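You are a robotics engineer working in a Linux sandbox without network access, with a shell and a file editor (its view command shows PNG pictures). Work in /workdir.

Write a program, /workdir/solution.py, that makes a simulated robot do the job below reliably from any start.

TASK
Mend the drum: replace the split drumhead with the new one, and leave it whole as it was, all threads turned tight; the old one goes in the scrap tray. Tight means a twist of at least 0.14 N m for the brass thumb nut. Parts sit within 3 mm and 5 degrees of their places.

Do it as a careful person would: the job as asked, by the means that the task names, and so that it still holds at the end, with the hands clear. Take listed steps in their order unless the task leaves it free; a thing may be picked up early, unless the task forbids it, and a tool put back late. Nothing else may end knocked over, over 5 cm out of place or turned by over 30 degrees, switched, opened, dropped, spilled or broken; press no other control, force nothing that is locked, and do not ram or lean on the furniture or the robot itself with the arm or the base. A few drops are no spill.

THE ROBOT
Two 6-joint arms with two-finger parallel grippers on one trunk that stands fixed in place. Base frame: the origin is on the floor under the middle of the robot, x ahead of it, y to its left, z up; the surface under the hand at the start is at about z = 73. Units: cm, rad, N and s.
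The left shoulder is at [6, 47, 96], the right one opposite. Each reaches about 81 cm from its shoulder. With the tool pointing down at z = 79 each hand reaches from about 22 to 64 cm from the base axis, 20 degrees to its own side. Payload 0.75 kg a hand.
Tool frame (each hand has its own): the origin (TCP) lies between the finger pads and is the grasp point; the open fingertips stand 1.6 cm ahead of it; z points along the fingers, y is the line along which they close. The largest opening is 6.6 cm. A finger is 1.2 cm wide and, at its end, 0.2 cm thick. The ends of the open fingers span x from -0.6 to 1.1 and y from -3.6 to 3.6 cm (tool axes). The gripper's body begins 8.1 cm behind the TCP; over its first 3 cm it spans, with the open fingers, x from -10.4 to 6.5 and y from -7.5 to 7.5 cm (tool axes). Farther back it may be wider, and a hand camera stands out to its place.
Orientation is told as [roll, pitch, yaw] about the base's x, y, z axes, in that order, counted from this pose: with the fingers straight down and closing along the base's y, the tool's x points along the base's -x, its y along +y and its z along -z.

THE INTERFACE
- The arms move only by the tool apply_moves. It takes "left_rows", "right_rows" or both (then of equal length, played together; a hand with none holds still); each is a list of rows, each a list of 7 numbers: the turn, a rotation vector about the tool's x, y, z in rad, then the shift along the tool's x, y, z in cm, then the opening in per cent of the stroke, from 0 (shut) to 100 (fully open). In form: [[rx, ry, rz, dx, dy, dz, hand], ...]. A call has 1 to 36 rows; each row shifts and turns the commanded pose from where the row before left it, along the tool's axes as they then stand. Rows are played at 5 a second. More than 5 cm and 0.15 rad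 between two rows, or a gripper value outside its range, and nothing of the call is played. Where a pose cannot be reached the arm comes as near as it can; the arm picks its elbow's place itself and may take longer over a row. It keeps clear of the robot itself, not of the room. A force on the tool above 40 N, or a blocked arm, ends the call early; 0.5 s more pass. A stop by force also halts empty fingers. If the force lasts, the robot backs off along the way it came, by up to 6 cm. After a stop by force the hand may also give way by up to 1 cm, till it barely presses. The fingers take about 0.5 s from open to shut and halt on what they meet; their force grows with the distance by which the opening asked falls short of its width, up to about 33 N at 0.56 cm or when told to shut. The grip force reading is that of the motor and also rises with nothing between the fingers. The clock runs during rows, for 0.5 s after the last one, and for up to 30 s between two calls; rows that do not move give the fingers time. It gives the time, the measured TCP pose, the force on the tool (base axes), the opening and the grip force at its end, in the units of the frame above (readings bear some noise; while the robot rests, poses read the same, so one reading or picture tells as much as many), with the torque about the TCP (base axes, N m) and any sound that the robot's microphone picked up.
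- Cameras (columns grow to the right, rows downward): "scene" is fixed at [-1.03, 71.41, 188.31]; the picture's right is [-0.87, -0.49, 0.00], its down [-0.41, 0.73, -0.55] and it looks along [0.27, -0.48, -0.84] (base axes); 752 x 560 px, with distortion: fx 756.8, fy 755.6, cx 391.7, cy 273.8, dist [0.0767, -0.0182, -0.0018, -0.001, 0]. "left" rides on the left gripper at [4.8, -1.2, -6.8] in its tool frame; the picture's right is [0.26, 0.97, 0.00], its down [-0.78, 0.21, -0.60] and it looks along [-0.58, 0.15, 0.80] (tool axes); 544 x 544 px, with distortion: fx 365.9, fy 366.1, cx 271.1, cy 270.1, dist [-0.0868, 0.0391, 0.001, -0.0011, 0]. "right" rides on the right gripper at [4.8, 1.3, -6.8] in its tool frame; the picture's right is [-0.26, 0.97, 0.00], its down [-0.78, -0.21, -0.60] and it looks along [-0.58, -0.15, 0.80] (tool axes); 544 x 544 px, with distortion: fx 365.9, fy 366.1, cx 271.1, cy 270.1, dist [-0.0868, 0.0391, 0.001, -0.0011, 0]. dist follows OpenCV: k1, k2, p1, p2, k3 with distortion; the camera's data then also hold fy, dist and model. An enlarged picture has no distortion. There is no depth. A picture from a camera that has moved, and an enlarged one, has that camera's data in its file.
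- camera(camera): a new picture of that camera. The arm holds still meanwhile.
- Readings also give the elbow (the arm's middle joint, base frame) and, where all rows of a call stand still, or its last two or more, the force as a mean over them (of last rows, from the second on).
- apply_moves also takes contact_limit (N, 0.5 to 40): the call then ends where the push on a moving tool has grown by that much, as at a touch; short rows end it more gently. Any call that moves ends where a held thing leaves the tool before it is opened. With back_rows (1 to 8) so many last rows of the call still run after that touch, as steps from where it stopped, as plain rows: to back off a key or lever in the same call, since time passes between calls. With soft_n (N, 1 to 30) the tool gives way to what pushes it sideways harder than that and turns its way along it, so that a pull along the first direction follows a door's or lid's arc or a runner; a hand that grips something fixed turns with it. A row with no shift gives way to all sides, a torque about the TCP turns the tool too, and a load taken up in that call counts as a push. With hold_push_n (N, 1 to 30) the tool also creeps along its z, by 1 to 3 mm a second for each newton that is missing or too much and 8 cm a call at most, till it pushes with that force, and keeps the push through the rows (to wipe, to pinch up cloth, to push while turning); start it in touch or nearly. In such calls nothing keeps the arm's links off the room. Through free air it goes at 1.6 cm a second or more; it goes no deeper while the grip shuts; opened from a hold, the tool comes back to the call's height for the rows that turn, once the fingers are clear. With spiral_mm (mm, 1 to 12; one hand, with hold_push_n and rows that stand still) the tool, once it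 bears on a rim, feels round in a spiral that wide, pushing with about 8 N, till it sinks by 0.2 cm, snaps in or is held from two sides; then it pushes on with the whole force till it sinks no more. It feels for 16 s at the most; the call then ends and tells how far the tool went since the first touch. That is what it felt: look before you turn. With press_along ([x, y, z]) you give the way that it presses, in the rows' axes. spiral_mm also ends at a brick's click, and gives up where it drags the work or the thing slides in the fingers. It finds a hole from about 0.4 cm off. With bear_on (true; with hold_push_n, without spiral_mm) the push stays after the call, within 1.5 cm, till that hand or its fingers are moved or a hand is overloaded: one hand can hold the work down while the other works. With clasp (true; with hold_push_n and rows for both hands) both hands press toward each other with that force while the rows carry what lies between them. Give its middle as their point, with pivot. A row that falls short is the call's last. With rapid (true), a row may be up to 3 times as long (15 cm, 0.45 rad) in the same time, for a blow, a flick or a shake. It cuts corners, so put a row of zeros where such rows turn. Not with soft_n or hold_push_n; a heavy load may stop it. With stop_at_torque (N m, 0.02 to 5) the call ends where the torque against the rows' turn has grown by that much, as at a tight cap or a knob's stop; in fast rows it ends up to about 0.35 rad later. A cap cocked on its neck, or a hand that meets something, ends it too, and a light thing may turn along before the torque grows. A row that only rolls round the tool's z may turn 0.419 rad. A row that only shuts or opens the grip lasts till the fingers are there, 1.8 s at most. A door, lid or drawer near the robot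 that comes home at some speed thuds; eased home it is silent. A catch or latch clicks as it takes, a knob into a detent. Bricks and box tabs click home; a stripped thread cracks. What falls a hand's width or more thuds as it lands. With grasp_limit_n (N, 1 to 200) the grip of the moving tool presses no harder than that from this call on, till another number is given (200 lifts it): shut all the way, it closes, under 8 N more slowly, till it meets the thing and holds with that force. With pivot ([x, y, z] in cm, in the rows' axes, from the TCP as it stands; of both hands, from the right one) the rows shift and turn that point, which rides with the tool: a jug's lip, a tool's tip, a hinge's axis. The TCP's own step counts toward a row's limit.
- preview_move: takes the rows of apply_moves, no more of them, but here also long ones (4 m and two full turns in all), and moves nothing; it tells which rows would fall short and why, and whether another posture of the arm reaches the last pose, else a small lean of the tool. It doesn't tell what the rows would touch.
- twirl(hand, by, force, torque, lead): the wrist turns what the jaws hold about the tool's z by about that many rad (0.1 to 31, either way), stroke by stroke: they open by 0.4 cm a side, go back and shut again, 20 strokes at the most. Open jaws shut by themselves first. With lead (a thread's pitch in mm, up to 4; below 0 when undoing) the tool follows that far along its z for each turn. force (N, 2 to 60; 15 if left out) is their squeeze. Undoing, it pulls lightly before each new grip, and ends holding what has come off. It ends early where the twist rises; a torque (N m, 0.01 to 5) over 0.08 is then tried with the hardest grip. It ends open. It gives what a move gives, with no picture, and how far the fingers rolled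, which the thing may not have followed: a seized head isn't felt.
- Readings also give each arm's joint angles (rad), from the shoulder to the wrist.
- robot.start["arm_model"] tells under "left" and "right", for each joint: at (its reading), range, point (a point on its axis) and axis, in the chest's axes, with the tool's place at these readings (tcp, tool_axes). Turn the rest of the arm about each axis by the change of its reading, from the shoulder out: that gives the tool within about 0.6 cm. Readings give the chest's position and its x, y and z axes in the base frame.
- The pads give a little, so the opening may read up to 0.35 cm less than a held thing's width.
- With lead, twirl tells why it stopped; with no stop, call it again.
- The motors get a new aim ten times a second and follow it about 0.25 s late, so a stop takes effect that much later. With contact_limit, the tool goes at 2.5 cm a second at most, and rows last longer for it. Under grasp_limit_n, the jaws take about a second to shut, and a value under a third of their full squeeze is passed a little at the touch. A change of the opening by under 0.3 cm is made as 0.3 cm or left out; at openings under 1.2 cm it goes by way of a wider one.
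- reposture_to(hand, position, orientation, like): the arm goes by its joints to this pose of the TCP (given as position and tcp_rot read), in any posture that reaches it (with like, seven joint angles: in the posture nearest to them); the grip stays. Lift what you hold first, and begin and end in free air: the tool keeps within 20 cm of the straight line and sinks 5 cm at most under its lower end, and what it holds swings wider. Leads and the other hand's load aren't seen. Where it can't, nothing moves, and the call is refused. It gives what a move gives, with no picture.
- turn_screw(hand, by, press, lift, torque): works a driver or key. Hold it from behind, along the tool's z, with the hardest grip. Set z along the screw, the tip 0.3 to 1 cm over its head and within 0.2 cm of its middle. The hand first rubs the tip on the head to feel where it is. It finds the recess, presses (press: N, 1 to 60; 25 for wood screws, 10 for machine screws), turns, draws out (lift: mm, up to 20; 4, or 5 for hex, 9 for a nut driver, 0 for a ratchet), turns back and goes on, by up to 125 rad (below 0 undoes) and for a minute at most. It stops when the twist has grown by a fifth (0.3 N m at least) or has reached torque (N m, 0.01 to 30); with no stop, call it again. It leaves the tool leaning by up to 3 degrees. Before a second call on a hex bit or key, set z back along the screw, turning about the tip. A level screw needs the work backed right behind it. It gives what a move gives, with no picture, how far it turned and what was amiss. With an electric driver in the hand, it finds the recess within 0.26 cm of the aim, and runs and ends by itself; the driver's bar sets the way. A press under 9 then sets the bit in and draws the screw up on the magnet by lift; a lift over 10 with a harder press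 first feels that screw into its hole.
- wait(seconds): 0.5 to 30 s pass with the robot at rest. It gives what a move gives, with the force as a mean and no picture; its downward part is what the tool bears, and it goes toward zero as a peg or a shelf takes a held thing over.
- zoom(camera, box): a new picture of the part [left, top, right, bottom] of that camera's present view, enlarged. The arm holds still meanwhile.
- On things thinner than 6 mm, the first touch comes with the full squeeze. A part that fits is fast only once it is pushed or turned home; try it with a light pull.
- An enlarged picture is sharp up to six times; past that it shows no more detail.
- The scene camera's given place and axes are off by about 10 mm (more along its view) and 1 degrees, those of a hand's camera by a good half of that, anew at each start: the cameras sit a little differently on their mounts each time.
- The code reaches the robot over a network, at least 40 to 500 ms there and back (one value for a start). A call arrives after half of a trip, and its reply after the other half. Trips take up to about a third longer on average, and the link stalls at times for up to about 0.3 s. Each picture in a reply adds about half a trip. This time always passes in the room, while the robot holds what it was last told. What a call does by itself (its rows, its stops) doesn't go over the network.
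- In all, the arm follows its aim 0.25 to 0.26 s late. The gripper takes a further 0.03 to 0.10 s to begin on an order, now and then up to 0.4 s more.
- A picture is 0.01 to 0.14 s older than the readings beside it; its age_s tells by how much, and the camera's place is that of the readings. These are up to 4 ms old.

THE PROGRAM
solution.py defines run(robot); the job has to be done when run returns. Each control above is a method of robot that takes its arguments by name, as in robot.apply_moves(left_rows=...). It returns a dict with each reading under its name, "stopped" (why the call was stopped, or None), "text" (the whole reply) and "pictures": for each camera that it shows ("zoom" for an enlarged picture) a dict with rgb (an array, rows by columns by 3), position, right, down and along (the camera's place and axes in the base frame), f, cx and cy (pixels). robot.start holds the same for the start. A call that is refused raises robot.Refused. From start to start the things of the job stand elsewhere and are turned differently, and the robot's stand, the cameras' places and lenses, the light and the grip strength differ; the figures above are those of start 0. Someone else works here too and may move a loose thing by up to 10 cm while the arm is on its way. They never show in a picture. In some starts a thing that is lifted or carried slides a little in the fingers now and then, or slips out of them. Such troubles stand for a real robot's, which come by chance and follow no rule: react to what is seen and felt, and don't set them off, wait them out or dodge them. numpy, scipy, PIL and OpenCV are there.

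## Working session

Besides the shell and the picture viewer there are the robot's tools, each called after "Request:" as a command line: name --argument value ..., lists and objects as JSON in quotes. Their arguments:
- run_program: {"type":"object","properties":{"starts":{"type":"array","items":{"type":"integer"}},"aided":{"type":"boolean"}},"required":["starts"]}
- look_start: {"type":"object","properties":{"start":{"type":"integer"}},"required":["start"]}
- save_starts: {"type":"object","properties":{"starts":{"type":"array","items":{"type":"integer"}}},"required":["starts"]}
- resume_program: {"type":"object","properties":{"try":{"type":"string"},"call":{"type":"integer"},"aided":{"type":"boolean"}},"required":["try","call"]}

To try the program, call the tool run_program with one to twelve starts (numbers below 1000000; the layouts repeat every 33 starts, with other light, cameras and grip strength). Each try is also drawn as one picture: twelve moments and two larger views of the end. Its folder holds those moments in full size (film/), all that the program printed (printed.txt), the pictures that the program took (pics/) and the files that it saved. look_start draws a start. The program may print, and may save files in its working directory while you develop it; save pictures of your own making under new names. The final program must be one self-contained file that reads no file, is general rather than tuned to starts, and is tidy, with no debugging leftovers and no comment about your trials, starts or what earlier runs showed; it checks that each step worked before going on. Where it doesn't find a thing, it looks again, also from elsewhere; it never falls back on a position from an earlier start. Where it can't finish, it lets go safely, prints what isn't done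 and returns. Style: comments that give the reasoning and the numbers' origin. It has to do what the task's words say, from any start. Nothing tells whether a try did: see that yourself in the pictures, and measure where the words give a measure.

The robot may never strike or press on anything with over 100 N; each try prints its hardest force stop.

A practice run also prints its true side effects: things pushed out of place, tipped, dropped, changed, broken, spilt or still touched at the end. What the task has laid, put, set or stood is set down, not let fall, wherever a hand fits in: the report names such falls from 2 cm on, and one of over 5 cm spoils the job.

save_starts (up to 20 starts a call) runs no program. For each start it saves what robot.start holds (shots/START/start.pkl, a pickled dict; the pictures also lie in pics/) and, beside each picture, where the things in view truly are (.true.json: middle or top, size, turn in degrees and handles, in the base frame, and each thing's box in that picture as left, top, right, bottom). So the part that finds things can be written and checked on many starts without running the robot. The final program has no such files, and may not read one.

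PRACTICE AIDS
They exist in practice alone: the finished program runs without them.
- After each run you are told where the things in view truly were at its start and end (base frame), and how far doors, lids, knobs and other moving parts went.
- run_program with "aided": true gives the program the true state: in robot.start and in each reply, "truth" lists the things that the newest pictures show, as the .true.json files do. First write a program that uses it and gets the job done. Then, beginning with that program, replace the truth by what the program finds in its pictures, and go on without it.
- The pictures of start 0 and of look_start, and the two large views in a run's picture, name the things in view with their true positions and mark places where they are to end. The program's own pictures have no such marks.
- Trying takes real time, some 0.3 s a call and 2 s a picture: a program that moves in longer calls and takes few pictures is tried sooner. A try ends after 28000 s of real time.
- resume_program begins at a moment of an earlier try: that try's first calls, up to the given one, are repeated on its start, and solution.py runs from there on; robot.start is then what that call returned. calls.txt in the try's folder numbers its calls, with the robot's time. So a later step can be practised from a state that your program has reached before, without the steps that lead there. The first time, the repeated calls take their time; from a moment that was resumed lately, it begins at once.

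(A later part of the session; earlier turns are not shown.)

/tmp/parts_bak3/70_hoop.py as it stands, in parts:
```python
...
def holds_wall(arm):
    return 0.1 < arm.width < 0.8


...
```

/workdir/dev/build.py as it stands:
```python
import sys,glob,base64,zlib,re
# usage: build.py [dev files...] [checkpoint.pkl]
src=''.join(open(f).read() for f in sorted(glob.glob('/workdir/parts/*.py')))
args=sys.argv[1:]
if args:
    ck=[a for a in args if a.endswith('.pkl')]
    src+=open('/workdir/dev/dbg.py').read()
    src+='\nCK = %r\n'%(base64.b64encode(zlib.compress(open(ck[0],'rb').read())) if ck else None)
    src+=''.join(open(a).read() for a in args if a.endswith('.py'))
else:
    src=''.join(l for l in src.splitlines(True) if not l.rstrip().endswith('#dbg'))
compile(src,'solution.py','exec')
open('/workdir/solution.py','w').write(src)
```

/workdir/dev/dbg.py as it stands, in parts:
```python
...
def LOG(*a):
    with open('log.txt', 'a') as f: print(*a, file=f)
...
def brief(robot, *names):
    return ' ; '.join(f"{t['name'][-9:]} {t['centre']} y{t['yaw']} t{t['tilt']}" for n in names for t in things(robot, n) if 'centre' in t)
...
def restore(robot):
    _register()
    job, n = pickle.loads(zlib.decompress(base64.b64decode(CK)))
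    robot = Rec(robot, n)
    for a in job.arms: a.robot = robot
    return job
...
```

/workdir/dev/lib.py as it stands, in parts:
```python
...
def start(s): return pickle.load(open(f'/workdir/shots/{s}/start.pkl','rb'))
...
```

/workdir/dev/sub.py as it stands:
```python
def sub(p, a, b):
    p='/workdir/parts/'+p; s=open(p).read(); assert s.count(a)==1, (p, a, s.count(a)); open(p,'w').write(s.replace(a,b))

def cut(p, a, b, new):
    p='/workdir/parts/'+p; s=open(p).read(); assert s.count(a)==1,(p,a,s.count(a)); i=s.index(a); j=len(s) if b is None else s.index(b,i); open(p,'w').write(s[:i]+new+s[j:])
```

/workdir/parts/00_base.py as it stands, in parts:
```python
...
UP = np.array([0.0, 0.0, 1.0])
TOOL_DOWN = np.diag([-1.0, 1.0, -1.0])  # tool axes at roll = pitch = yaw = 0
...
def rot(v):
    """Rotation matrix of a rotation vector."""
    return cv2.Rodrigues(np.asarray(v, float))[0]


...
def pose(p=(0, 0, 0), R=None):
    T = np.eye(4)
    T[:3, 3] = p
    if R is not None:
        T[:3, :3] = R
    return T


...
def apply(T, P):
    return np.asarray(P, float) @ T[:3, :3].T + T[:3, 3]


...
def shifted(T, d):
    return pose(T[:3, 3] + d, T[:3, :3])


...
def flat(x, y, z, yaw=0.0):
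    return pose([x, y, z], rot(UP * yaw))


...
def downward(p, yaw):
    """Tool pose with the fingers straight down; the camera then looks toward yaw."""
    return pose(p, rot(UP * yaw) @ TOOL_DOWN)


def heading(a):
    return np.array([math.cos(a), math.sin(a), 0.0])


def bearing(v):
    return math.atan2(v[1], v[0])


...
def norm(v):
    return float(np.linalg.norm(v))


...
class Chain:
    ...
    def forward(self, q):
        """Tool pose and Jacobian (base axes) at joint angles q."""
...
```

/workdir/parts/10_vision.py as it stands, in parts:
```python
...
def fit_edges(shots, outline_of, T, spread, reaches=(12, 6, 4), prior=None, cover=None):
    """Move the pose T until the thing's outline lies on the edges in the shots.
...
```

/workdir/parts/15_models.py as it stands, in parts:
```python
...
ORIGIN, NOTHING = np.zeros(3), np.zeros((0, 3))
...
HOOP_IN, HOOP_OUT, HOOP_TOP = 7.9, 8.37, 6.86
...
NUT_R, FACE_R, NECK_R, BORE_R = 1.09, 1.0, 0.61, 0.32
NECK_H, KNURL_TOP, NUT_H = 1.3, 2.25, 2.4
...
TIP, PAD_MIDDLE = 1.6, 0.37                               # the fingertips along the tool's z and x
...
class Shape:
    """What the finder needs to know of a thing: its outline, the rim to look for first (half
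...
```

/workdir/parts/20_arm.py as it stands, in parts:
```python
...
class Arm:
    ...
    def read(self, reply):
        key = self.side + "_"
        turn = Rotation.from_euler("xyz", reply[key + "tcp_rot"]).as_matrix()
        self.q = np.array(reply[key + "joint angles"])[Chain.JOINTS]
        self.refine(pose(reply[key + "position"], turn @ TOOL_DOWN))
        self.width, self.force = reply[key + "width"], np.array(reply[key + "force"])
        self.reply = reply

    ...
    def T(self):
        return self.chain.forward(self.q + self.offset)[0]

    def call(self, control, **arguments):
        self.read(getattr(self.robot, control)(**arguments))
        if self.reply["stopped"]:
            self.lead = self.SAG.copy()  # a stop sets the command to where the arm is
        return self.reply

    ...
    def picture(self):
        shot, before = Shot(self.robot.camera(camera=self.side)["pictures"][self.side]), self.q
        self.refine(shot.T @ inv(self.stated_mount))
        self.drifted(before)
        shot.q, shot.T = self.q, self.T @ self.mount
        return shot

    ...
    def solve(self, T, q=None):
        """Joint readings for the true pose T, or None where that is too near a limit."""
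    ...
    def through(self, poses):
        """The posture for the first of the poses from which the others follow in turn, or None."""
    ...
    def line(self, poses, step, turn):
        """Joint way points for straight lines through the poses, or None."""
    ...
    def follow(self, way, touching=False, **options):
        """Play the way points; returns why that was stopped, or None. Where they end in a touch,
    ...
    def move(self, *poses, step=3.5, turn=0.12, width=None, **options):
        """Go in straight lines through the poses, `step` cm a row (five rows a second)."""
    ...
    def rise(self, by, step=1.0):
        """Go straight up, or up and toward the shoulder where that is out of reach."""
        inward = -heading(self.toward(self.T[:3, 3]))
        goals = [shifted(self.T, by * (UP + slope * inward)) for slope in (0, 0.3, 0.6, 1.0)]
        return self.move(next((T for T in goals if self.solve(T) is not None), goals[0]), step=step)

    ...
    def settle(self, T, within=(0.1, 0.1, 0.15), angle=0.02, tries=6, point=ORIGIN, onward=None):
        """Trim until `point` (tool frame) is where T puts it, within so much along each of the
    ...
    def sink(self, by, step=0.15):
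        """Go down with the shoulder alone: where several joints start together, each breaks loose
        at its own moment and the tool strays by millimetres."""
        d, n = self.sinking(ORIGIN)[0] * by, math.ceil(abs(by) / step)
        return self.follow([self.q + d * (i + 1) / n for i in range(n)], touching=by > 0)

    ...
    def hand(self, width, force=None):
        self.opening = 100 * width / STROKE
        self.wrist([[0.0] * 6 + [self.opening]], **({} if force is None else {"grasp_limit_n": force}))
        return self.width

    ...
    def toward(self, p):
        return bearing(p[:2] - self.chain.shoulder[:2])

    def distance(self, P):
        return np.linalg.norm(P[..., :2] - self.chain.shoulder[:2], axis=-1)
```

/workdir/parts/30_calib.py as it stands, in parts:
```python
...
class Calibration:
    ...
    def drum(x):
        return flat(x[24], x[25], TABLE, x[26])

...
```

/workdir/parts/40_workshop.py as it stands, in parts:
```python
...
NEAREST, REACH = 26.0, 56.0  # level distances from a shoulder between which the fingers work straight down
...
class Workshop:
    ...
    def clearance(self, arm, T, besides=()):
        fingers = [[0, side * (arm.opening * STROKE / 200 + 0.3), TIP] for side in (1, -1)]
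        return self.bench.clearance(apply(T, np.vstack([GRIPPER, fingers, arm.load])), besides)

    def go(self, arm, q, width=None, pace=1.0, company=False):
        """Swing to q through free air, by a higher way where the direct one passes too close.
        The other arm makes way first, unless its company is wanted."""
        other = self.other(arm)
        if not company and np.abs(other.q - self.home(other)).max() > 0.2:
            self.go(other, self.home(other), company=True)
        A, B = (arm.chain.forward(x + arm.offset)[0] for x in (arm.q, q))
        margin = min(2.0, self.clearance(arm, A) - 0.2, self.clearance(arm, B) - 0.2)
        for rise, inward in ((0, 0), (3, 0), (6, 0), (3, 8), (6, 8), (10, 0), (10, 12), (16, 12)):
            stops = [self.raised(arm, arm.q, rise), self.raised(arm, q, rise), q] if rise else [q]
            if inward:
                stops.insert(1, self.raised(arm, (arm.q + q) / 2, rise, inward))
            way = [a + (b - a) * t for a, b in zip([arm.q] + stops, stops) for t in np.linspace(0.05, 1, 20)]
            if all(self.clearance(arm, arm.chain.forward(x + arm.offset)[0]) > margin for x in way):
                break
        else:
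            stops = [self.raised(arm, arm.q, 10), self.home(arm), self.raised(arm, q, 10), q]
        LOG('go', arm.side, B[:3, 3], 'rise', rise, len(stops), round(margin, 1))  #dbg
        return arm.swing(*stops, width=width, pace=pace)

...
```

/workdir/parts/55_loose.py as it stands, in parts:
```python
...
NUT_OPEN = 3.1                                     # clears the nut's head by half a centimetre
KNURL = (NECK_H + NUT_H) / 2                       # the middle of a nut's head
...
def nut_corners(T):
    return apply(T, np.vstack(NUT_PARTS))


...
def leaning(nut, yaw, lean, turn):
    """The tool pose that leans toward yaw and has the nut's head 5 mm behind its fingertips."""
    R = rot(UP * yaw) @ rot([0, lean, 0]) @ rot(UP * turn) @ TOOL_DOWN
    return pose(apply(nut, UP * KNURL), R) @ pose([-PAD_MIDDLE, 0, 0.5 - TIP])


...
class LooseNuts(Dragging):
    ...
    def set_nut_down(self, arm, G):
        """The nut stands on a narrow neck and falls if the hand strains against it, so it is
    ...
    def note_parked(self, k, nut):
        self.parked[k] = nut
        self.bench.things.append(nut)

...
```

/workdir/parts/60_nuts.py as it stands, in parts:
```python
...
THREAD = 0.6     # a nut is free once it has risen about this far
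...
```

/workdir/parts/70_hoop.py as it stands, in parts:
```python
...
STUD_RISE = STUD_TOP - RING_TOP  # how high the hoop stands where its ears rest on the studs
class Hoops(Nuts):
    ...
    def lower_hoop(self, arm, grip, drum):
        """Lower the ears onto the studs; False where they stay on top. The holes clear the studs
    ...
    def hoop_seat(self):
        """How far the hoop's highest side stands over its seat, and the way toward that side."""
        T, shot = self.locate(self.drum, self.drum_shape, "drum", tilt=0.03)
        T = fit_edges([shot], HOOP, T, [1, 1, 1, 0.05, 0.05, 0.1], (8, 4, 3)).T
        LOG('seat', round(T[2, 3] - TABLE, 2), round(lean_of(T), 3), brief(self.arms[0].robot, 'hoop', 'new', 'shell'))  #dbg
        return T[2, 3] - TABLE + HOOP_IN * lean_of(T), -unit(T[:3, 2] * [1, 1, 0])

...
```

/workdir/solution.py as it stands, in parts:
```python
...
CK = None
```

```bash
cd /workdir && cat > /tmp/e3.py <<'EOF'
exec(open('/workdir/dev/sub.py').read())
# several checkpoints in one build
s=open('/workdir/dev/build.py').read()
s=s.replace("(base64.b64encode(zlib.compress(open(ck[0],'rb').read())) if ck else None)","({ck_time(c): base64.b64encode(zlib.compress(open(c,'rb').read())) for c in ck} if ck else None)")
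s=s.replace("args=sys.argv[1:]","""def ck_time(c):
    n=int(re.search(r'ck(\\d+)',c)[1]); log=open(c.rsplit('/',1)[0]+'/log.txt').read()
    return float(re.search(r'== checkpoint %d t ([\\d.]+)'%n,log)[1])
args=sys.argv[1:]""")
open('/workdir/dev/build.py','w').write(s)
s=open('/workdir/dev/dbg.py').read()
s=s.replace("base64.b64decode(CK)","base64.b64decode(CK[min(CK, key=lambda t: abs(t - robot.start['time_s']))])")
open('/workdir/dev/dbg.py','w').write(s)

# local margins on the way
sub('40_workshop.py','''        margin = min(2.0, self.clearance(arm, A) - 0.2, self.clearance(arm, B) - 0.2)
''','''        ends = [(T[:3, 3], self.clearance(arm, T) - 0.2) for T in (A, B)]

        def clear(T):  # by 2.5 cm, as the arm trails and sags; by less only near an end that is tight itself
            return self.clearance(arm, T) > min(2.5, *(room + 0.15 * max(norm(T[:3, 3] - p) - 3, 0) for p, room in ends))

''')
sub('40_workshop.py','''            if all(self.clearance(arm, arm.chain.forward(x + arm.offset)[0]) > margin for x in way):''','''            if all(clear(arm.chain.forward(x + arm.offset)[0]) for x in way):''')
sub('40_workshop.py',"len(stops), round(margin, 1))","len(stops), round(min(r for _, r in ends), 1))")
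sub('55_loose.py',"        self.parked[k] = nut\n","        self.parked[k], nut.top = nut, NUT_H + 1  # the least touch fells it\n")
# stray nuts
sub('55_loose.py','''    """The tool pose that leans toward yaw and has the nut's head 5 mm behind its fingertips."""
    R = rot(UP * yaw) @ rot([0, lean, 0]) @ rot(UP * turn) @ TOOL_DOWN
    return pose(apply(nut, UP * KNURL), R) @ pose([-PAD_MIDDLE, 0, 0.5 - TIP])
''','''    """The tool pose that leans toward yaw and has the nut's head 5 mm behind its fingertips, or
    less where they would come within 3 mm of what the nut rests on."""
    R, head = rot(UP * yaw) @ rot([0, lean, 0]) @ rot(UP * turn) @ TOOL_DOWN, apply(nut, UP * KNURL)
    room = head[2] - nut_corners(nut)[:, 2].min() - 0.3 - 0.5 * abs(math.sin(lean))  # the tips are 1 cm wide
    return pose(head, R) @ pose([-PAD_MIDDLE, 0, min(0.5, room / math.cos(lean)) - TIP])
''')
EOF
grep -n "arm.load = nut_corners(inv(G) @ nut)" -A16 parts/55_loose.py | head -5; python3 - <<'EOF'
import math
for name,h in (('standing',1.85),('upside',0.55),('lying',1.09)):
    print(name,[round(min(0.5,(h-0.3-0.5*math.sin(l))/math.cos(l)),2) for l in (0,0.35,0.7)])
EOF
```

```text
252:        arm.load = nut_corners(inv(G) @ nut)
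253-        least = max(tilt - lean - LEAN, 0.0)
254-        new_tilt = least if tilt not in LIES_AT or (toward == yaw and least < 0.25) else tilt
255-        for spot in self.free_spots(arm, arm.chain.shoulder + heading(0) * 36, 7, 7, from_drum=9)[::7]:
256-            for toward in arm.toward(spot) + np.array([1.57, -1.57, 2.4, -2.4]):
standing [0.5, 0.5, 0.5]
upside [0.25, 0.08, -0.09]
lying [0.5, 0.5, 0.5]
```

```bash
cd /workdir && python3 - <<'EOF'
s=open('/tmp/e3.py').read()
s=s[:s.index("# stray nuts")]
s+='''
sub('55_loose.py',\'\'\'def leaning(nut, yaw, lean, turn):
    """The tool pose that leans toward yaw and has the nut's head 5 mm behind its fingertips."""\'\'\',\'\'\'def leaning(nut, yaw, lean, turn, depth=0.5):
    """The tool pose that leans toward yaw and has the nut's head so far behind its fingertips."""\'\'\')
sub('55_loose.py',"pose([-PAD_MIDDLE, 0, 0.5 - TIP])","pose([-PAD_MIDDLE, 0, depth - TIP])")
sub('55_loose.py',"        G = leaning(nut, toward, lean, turn)\\n        arm.move","        depth = 0.5 if tilt < math.pi else 0.3 - 0.45 * abs(lean)  # an upturned nut's head lies on the table\\n        G = leaning(nut, toward, lean, turn, depth)\\n        arm.move")
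sub('55_loose.py',"toward, lean + new_tilt - tilt, turn)","toward, lean + new_tilt - tilt, turn, depth)")
sub('55_loose.py',\'\'\'                    self.set_nut_down(arm, G)
                    LOG('stray set'\'\'\',\'\'\'                    if arm.width < NECK_R:
                        arm.load = NOTHING
                        return (p + spot) / 2
                    self.set_nut_down(arm, G)
                    LOG('stray set'\'\'\')
sub('90_run.py',"                if len(arm.load):\\n","                if len(arm.load) and arm.width > 0.1:\\n")
sub('20_arm.py',\'\'\'        """Go straight up, or up and toward the shoulder where that is out of reach."""
        inward = -heading(self.toward(self.T[:3, 3]))
        goals = [shifted(self.T, by * (UP + slope * inward)) for slope in (0, 0.3, 0.6, 1.0)]
        return self.move(next((T for T in goals if self.solve(T) is not None), goals[0]), step=step)
\'\'\',\'\'\'        """Go straight up; where that is out of reach, up and inward, or by the shoulder alone."""
        inward = -heading(self.toward(self.T[:3, 3]))
        ways = (self.line([shifted(self.T, by * (UP + slope * inward))], step, 0.12) for slope in (0, 0.3, 0.6, 1.0))
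        way = next((way for way in ways if way is not None), None)
        return self.sink(-by, step) if way is None else self.follow(way)
\'\'\')
# the fingers leave the hoop's level before the wrist winds back
sub('80_tighten.py',\'\'\'        self.nuts[k], arm.load = THREAD, NOTHING
        return True
\'\'\',\'\'\'        self.nuts[k], arm.load = THREAD, NOTHING
        arm.hand(NUT_OPEN)
        arm.rise(0.9, 0.3)  # below the hoop's rim, the open fingers would take the drum round with them
        return True
\'\'\')
# the six turns
sub('17_find.py',\'\'\'    if shape.repeats == 6 and best.count:  # where nuts are missing, one of the six turns fits better
        fits = [fit_edges([shot], shape, best.T @ flat(0, 0, 0, k * math.pi / 3), [0.1] * 3 + [0.005] * 3, (4,))
                for k in range(6)]
        best = max(fits, key=lambda fit: fit.share + 0.04 * (fit is fits[0]))
\'\'\',\'\'\'    if shape.turns and best.count and norm((best.T - near)[:2, 3]) > 4:  # moved that far, it may be turned too
        fits = [fit_edges([shot], shape, best.T @ flat(0, 0, 0, turn), [0.1] * 3 + [0.005] * 3, (4,))
                for turn in (0, *shape.turns)]
        best = max(fits, key=lambda fit: fit.share + 0.06 * (fit is fits[0]))
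\'\'\')
sub('15_models.py',\'\'\'width and height; round unless it has four corners), and how often it repeats in a turn."""

    def __init__(self, draw, rim, height, repeats):
        self.draw, self.rim, self.height, self.repeats = draw, rim, height, repeats
\'\'\',\'\'\'width and height; round unless it has four corners), how often it repeats in a turn, and
    which of these repeats can be told from it by their details."""

    def __init__(self, draw, rim, height, repeats, turns=()):
        self.draw, self.rim, self.height, self.repeats, self.turns = draw, rim, height, repeats, turns
\'\'\')
sub('15_models.py',"        return Shape(draw, HOOP_IN, HOOP_TOP, 6)\\n","        turns = [j * math.pi / 3 for j in (1, -1, 2, -2, 3) if {(k + j) % 6 for k in nuts} != set(nuts)]\\n        return Shape(draw, HOOP_IN, HOOP_TOP, 6, turns)\\n")
# hoop: learn from a miss
cut('70_hoop.py',"    def lower_hoop(self, arm, grip, drum):","        G = drum @ grip\\n        reach",\'\'\'    def lower_hoop(self, arm, grip, drum):
        """Lower the ears onto the studs; returns where the hoop's foot has come to, from its seat.
        The holes clear the studs by under 2 mm, and the arm errs most along its reach, so the hoop
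        is swept to and fro that way while it sinks. It is not pressed: it could wedge on the head."""
\'\'\')
sub('70_hoop.py',\'\'\'            if arm.T[2, 3] - G[2, 3] < STUD_RISE - 0.25:
                return True
        return False
\'\'\',\'\'\'            off = apply(arm.T, middle) - apply(G, middle)
            if off[2] < STUD_RISE - 0.3:
                break
        return off
\'\'\')
sub('70_hoop.py',\'\'\'        for _ in range(4):
            if drum is None or not holds_wall(arm):\'\'\',\'\'\'        aside = ORIGIN  # resting on the studs, the soft arm slides off its aim; the next try allows for that
        for _ in range(4):
            if drum is None or not holds_wall(arm):\'\'\')
sub('70_hoop.py',\'\'\'            grip = seen
            if self.lower_hoop(arm, grip, drum) and holds_wall(arm):\'\'\',\'\'\'            grip, off = seen, self.lower_hoop(arm, seen, shifted(drum, -aside))
            aside = 0.7 * off * [1, 1, 0]
            if off[2] < STUD_RISE - 0.3 and holds_wall(arm):\'\'\')
'''
open('/tmp/e3.py','w').write(s)
EOF
python3 /tmp/e3.py && cat > dev/press.py <<'EOF'


def run(robot):
    job = restore(robot); robot = job.arms[0].robot
    for force in (10, 20, 30):
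        height, way = job.hoop_seat()
        if height < 0.15: break
        best = None
        for a in sorted(np.arange(-3, 3, 0.15), key=abs):
            out = heading(bearing(way) + a)
            p = job.drum.at + out * (HOOP_IN + HOOP_OUT) / 2 + UP * (HOOP_TOP + height + TIP)
            arm = min(job.arms, key=lambda x: x.distance(p))
            if arm.distance(p) > REACH + 1.5: continue
            for flip in (0, math.pi):
                G = downward(p, bearing(out) + flip) @ pose([-PAD_MIDDLE, 0, 0])
                q = arm.through([shifted(G, UP * 3), G])
                if q is not None: best = q; break
            if best is not None: break
        job.go(arm, best, 0.0)
        arm.move(shifted(G, UP * 0.6), step=0.8)
        arm.settle(shifted(G, UP * 0.4), (0.2, 0.2, 0.3), tries=3)
        z0 = arm.T[2, 3]
        arm.call('apply_moves', **{arm.side + '_rows': [[0.0] * 7] * 12}, hold_push_n=force)
        arm.lead = arm.SAG.copy()
        arm.picture()
        LOG('PRESS', force, round(a, 2), round(arm.T[2, 3] - G[2, 3], 2), arm.force, brief(robot, 'hoop', 'new', 'shell'))
        arm.rise(4)
    job.hoop_seat()
EOF
python3 dev/build.py dev/press.py runs/057_start41/ck0544.pkl runs/058_start49/ck0722.pkl runs/058_start50/ck0600.pkl runs/058_start51/ck0584.pkl runs/058_start55/ck0624.pkl && python3 dev/lint.py | head -3
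```

```text
  File "/tmp/e3.py", line 99
    if off[2] < STUD_RISE - 0.3 and holds_wall(arm):''')
                                                    ^
SyntaxError: unterminated triple-quoted string literal (detected at line 99)
Traceback (most recent call last):
  File "/workdir/dev/build.py", line 9, in <module>
    src+=''.join(open(a).read() for a in args if a.endswith('.py'))
         ~~~~~~~^^^^^^^^^^^^^^^^^^^^^^^^^^^^^^^^^^^^^^^^^^^^^^^^^^^
  File "/workdir/dev/build.py", line 9, in <genexpr>
    src+=''.join(open(a).read() for a in args if a.endswith('.py'))
                 ~~~~^^^
FileNotFoundError: [Errno 2] No such file or directory: 'dev/press.py'
```

```bash
cd /workdir && sed -n 92,100p /tmp/e3.py | cut -c1-150; grep -n "'''" /tmp/e3.py | awk -F"'''" '{print NF-1}' | paste -sd' '; grep -n "def lower_hoop" -B2 -A3 /tmp/e3.py | cut -c1-170
```

```text
sub('70_hoop.py','''        for _ in range(4):
            if drum is None or not holds_wall(arm):''','''        aside = ORIGIN  # resting on the studs, the soft arm slides off its aim; the next tr
        for _ in range(4):
            if drum is None or not holds_wall(arm):''')
sub('70_hoop.py','''            grip = seen
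            if self.lower_hoop(arm, grip, drum) and holds_wall(arm):''','''            grip, off = seen, self.lower_hoop(arm, seen, shifted(drum, -asi
            aside = 0.7 * off * [1, 1, 0]
            if off[2] < STUD_RISE - 0.3 and holds_wall(arm):''')
1 2 1 4 1 2 1 1 2 1 1 2 1 1 2 1 1 2 1 1 2 1 1 1 1 2 1 1 2 1 1 2 1
77-sub('15_models.py',"        return Shape(draw, HOOP_IN, HOOP_TOP, 6)\n","        turns = [j * math.pi / 3 for j in (1, -1, 2, -2, 3) if {(k + j) % 6 for k in nuts} != 
78-# hoop: learn from a miss
79:cut('70_hoop.py',"    def lower_hoop(self, arm, grip, drum):","        G = drum @ grip\n        reach",'''    def lower_hoop(self, arm, grip, drum):
80-        """Lower the ears onto the studs; returns where the hoop's foot has come to, from its seat.
81-        The holes clear the studs by under 2 mm, and the arm errs most along its reach, so the hoop
82-        is swept to and fro that way while it sinks. It is not pressed: it could wedge on the head."""
```

```bash
cd /workdir && sed -i "s/LOG('stray set''''/LOG('stray set', spot'''/g" /tmp/e3.py && python3 /tmp/e3.py && cat > dev/press.py <<'EOF'


def run(robot):
    job = restore(robot); robot = job.arms[0].robot
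    for force in (10, 20, 30):
        height, way = job.hoop_seat()
        if height < 0.15: return
        best = None
        for a in sorted(np.arange(-3, 3, 0.15), key=abs):
            out = heading(bearing(way) + a)
            p = job.drum.at + out * (HOOP_IN + HOOP_OUT) / 2 + UP * (HOOP_TOP + height + TIP)
            arm = min(job.arms, key=lambda x: x.distance(p))
            if arm.distance(p) > REACH + 1.5: continue
            for flip in (0, math.pi):
                G = downward(p, bearing(out) + flip) @ pose([-PAD_MIDDLE, 0, 0])
                q = arm.through([shifted(G, UP * 3), G])
                if q is not None: best = q; break
            if best is not None: break
        job.go(arm, best, 0.0)
        arm.move(shifted(G, UP * 0.6), step=0.8)
        arm.settle(shifted(G, UP * 0.4), (0.2, 0.2, 0.3), tries=3)
        z0 = arm.T[2, 3]
        arm.call('apply_moves', **{arm.side + '_rows': [[0.0] * 7] * 12}, hold_push_n=force)
        arm.lead = arm.SAG.copy()
        arm.picture()
        LOG('PRESS', force, round(a, 2), round(arm.T[2, 3] - G[2, 3], 2), arm.force, brief(robot, 'hoop', 'new', 'shell'))
        arm.rise(4)
    job.hoop_seat()
EOF
python3 dev/build.py dev/press.py runs/057_start41/ck0544.pkl runs/058_start49/ck0722.pkl runs/058_start50/ck0600.pkl runs/058_start51/ck0584.pkl runs/058_start55/ck0624.pkl && python3 dev/lint.py | head -3
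```

```text
undefined set()
unused {'run'}
unknown attrs set()
```

Request:
resume_program --try "058_start49" --call 722 --aided true

```text
start 49: the program ran to its end; ended at 1270 s after 25 calls; force stops 0; side effects: none; picture: runs/059_start49/film.png
truly, at the start (base frame, cm): blue drum shell middle [43.6, 3.1, 76.2], turned -68.0 degrees; drum hoop middle [43.6, 3.1, 79.0], turned -68.0 degrees; new drumhead middle [35.5, -23.5, 77.5], turned -78.0 degrees; brass thumb nut middle [51.8, -3.3, 79.5], turned -68.0 degrees; brass thumb nut middle [53.3, 6.9, 79.5], turned -68.0 degrees; brass thumb nut middle [45.1, 13.4, 79.5], turned -68.0 degrees; brass thumb nut middle [35.5, 9.6, 79.5], turned -68.0 degrees; brass thumb nut middle [34.0, -0.7, 79.5], turned -68.0 degrees; brass thumb nut middle [42.1, -7.2, 79.5], turned -68.0 degrees; split drumhead middle [43.6, 3.1, 78.0], turned -68.0 degrees; drum scrap top [42.1, 31.3, 73.4], turned -97.0 degrees; scrap tray middle [42.1, 31.3, 74.4], turned -97.0 degrees
truly, at the end (base frame, cm): blue drum shell middle [44.2, 5.1, 76.2], turned 21.0 degrees; drum hoop middle [44.2, 5.0, 78.9], turned 21.0 degrees; new drumhead middle [44.2, 5.0, 78.0], turned -69.0 degrees; brass thumb nut middle [42.9, 61.1, 74.2], turned 39.0 degrees; brass thumb nut middle [39.2, 57.3, 74.2], turned -26.0 degrees; brass thumb nut middle [33.1, -50.6, 74.2], turned -169.0 degrees; split drumhead middle [42.0, 32.0, 74.1], turned 44.0 degrees; drum scrap top [42.1, 31.3, 73.4], turned -97.0 degrees; scrap tray middle [42.1, 31.3, 74.4], turned -97.0 degrees; round wooden rest middle [35.5, -23.5, 75.5], turned -78.0 degrees; drum leaflet middle [77.0, 9.9, 86.3], turned -103.0 degrees
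```

Request:
resume_program --try "058_start55" --call 624 --aided true

```text
start 55: the program ran to its end; ended at 1263 s after 29 calls; force stops 0; side effects: none; picture: runs/060_start55/film.png
truly, at the start (base frame, cm): blue drum shell middle [42.5, -2.3, 76.2], turned -76.0 degrees; drum hoop middle [42.5, -2.3, 79.0], turned -76.0 degrees; new drumhead middle [48.2, -31.3, 77.5], turned -122.0 degrees; brass thumb nut middle [49.8, -9.7, 79.5], turned -76.0 degrees; brass thumb nut middle [52.6, 0.3, 79.5], turned -76.0 degrees; brass thumb nut middle [45.4, 7.7, 79.5], turned -76.0 degrees; brass thumb nut middle [35.3, 5.2, 79.5], turned -76.0 degrees; brass thumb nut middle [32.4, -4.8, 79.5], turned -76.0 degrees; brass thumb nut middle [39.7, -12.3, 79.5], turned -76.0 degrees; split drumhead middle [42.5, -2.3, 78.0], turned -76.0 degrees; drum scrap top [49.2, 28.0, 73.4], turned -86.0 degrees; scrap tray middle [49.2, 28.0, 74.4], turned -86.0 degrees
truly, at the end (base frame, cm): blue drum shell middle [43.1, -6.0, 76.2], turned -150.0 degrees; drum hoop middle [43.0, -5.9, 79.3], turned -150.0 degrees; new drumhead middle [43.1, -5.9, 78.0], turned -80.0 degrees; brass thumb nut middle [44.8, -53.4, 74.2], turned 128.0 degrees; brass thumb nut middle [37.8, -50.5, 74.2], turned 134.0 degrees; brass thumb nut middle [40.0, 60.5, 74.2], turned -51.0 degrees; brass thumb nut middle [38.2, 55.5, 74.2], turned -58.0 degrees; brass thumb nut middle [42.1, -60.5, 74.2], turned 175.0 degrees; brass thumb nut middle [39.9, -55.4, 74.2], turned -177.0 degrees; split drumhead middle [49.8, 26.4, 74.1], turned -122.0 degrees; drum scrap top [49.2, 28.0, 73.4], turned -86.0 degrees; round wooden rest middle [48.2, -31.3, 75.5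], turned -122.0 degrees
```

Request:
resume_program --try "058_start50" --call 600 --aided true

```text
start 50: the program ran to its end; ended at 1194 s after 24 calls; force stops 0; side effects: none; picture: runs/061_start50/film.png
truly, at the start (base frame, cm): blue drum shell middle [41.4, -4.1, 76.2], turned -67.0 degrees; drum hoop middle [41.4, -4.1, 79.0], turned -67.0 degrees; new drumhead middle [43.2, -28.9, 77.5], turned -94.0 degrees; brass thumb nut middle [49.7, -10.3, 79.5], turned -67.0 degrees; brass thumb nut middle [51.0, 0.0, 79.5], turned -67.0 degrees; brass thumb nut middle [42.7, 6.2, 79.5], turned -67.0 degrees; brass thumb nut middle [33.1, 2.2, 79.5], turned -67.0 degrees; brass thumb nut middle [31.8, -8.1, 79.5], turned -67.0 degrees; brass thumb nut middle [40.1, -14.4, 79.5], turned -67.0 degrees; split drumhead middle [41.4, -4.1, 78.0], turned -67.0 degrees; drum scrap top [33.5, 33.3, 73.4], turned -96.0 degrees; scrap tray middle [33.5, 33.3, 74.4], turned -96.0 degrees; drum leaflet middle [69.6, 4.8, 86.3], turned -87.0 degrees
truly, at the end (base frame, cm): blue drum shell middle [39.8, -7.3, 76.2], turned -115.0 degrees; drum hoop middle [39.8, -7.3, 79.3], turned -114.0 degrees; new drumhead middle [39.7, -7.3, 78.0], turned -21.0 degrees; brass thumb nut middle [34.6, -51.0, 74.2], turned 131.0 degrees; brass thumb nut middle [37.5, -58.0, 74.2], turned 116.0 degrees; brass thumb nut middle [36.9, 59.1, 74.2], turned -27.0 degrees; brass thumb nut middle [32.4, 55.8, 74.2], turned -30.0 degrees; brass thumb nut middle [32.5, -55.9, 74.2], turned -179.0 degrees; brass thumb nut middle [30.6, -61.0, 74.2], turned 123.0 degrees; split drumhead middle [33.4, 31.2, 74.1], turned -88.0 degrees; drum scrap top [33.5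, 33.3, 73.4], turned -96.0 degrees; round wooden rest middle [43.2, -28.9, 75.5], turned -94.0 degrees; scrap tray middle [33.5, 33.3, 74.4], turned -96.0 degrees; drum leaflet middle [69.6, 4.8, 86.3], turned -87.0 degrees
```

```bash
cd /workdir && grep -h "PRESS\|^seat\|call " runs/059_start49/log.txt runs/060_start55/log.txt runs/061_start50/log.txt | sed 's/ ; rum shell.*//' | cut -c1-170
```

```text
seat 0.3 0.033 drum hoop [43.7, 4.7, 79.3] y22.0 t2 ;  drumhead [43.6, 4.7, 78.0] y-67.0 t0
PRESS 10 -0.0 -0.48 [-1.9  1.4 11.8] drum hoop [43.8, 4.6, 79.2] y23.0 t2 ;  drumhead [43.8, 4.6, 78.0] y-67.0 t0
seat 0.22 0.03 drum hoop [43.7, 4.6, 79.2] y23.0 t2 ;  drumhead [43.8, 4.6, 78.0] y-67.0 t0
PRESS 20 1.2 -0.56 [-2.2  3.  21.3] drum hoop [44.0, 4.5, 79.2] y21.0 t2 ;  drumhead [43.9, 4.5, 78.1] y-69.0 t1
seat 0.16 0.016 drum hoop [43.9, 4.5, 79.1] y21.0 t1 ;  drumhead [43.9, 4.5, 78.0] y-69.0 t0
PRESS 30 -0.0 -0.33 [ 0.8  0.1 32.9] drum hoop [44.4, 5.2, 79.0] y20.0 t0 ;  drumhead [44.4, 5.2, 78.0] y-69.0 t0
seat -0.03 0.004 drum hoop [44.2, 5.0, 78.9] y21.0 t0 ;  drumhead [44.2, 5.0, 78.0] y-69.0 t0
seat 0.38 0.047 drum hoop [42.5, -5.0, 79.3] y-149.0 t3 ;  drumhead [42.5, -4.9, 78.0] y-79.0 t0
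PRESS 10 0.75 -0.15 [-2.2  3.9 10.8] drum hoop [42.6, -5.0, 79.5] y-149.0 t0 ;  drumhead [42.5, -5.0, 78.0] y-79.0 t0
seat 0.45 0.052 drum hoop [42.6, -5.1, 79.4] y-149.0 t3 ;  drumhead [42.5, -5.0, 78.0] y-79.0 t0
PRESS 20 -0.0 -0.29 [ 0.1  1.1 22.1] drum hoop [42.7, -5.3, 79.5] y-149.0 t0 ;  drumhead [42.7, -5.2, 78.0] y-80.0 t0
seat 0.39 0.047 drum hoop [42.7, -5.3, 79.3] y-149.0 t3 ;  drumhead [42.7, -5.2, 78.0] y-80.0 t0
PRESS 30 0.15 -0.2 [-1.2  2.2 32.7] drum hoop [43.2, -6.1, 79.5] y-150.0 t0 ;  drumhead [43.2, -6.1, 78.0] y-80.0 t0
seat 0.37 0.046 drum hoop [43.0, -5.9, 79.3] y-150.0 t3 ;  drumhead [43.1, -5.9, 78.0] y-80.0 t0
seat 0.32 0.038 drum hoop [39.7, -7.7, 79.3] y-112.0 t2 ;  drumhead [39.6, -7.6, 78.0] y-20.0 t0
PRESS 10 -0.0 0.01 [-2.  -1.7 10.7] drum hoop [39.7, -7.6, 79.5] y-112.0 t0 ;  drumhead [39.7, -7.6, 78.0] y-20.0 t0
seat 0.28 0.038 drum hoop [39.7, -7.6, 79.3] y-112.0 t2 ;  drumhead [39.7, -7.6, 78.0] y-20.0 t0
PRESS 20 -0.0 0.01 [-1.5 -4.1 21.9] drum hoop [39.8, -7.4, 79.7] y-113.0 t2 ;  drumhead [39.8, -7.4, 78.2] y-21.0 t2
seat 0.33 0.038 drum hoop [39.7, -7.5, 79.3] y-113.0 t2 ;  drumhead [39.7, -7.5, 78.0] y-20.0 t0
PRESS 30 -0.0 -0.04 [-4.2 -7.1 34.2] drum hoop [39.9, -7.2, 79.6] y-115.0 t1 ;  drumhead [39.8, -7.2, 78.2] y-22.0 t1
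seat 0.35 0.039 drum hoop [39.8, -7.3, 79.3] y-114.0 t3 ;  drumhead [39.7, -7.3, 78.0] y-21.0 t0
```

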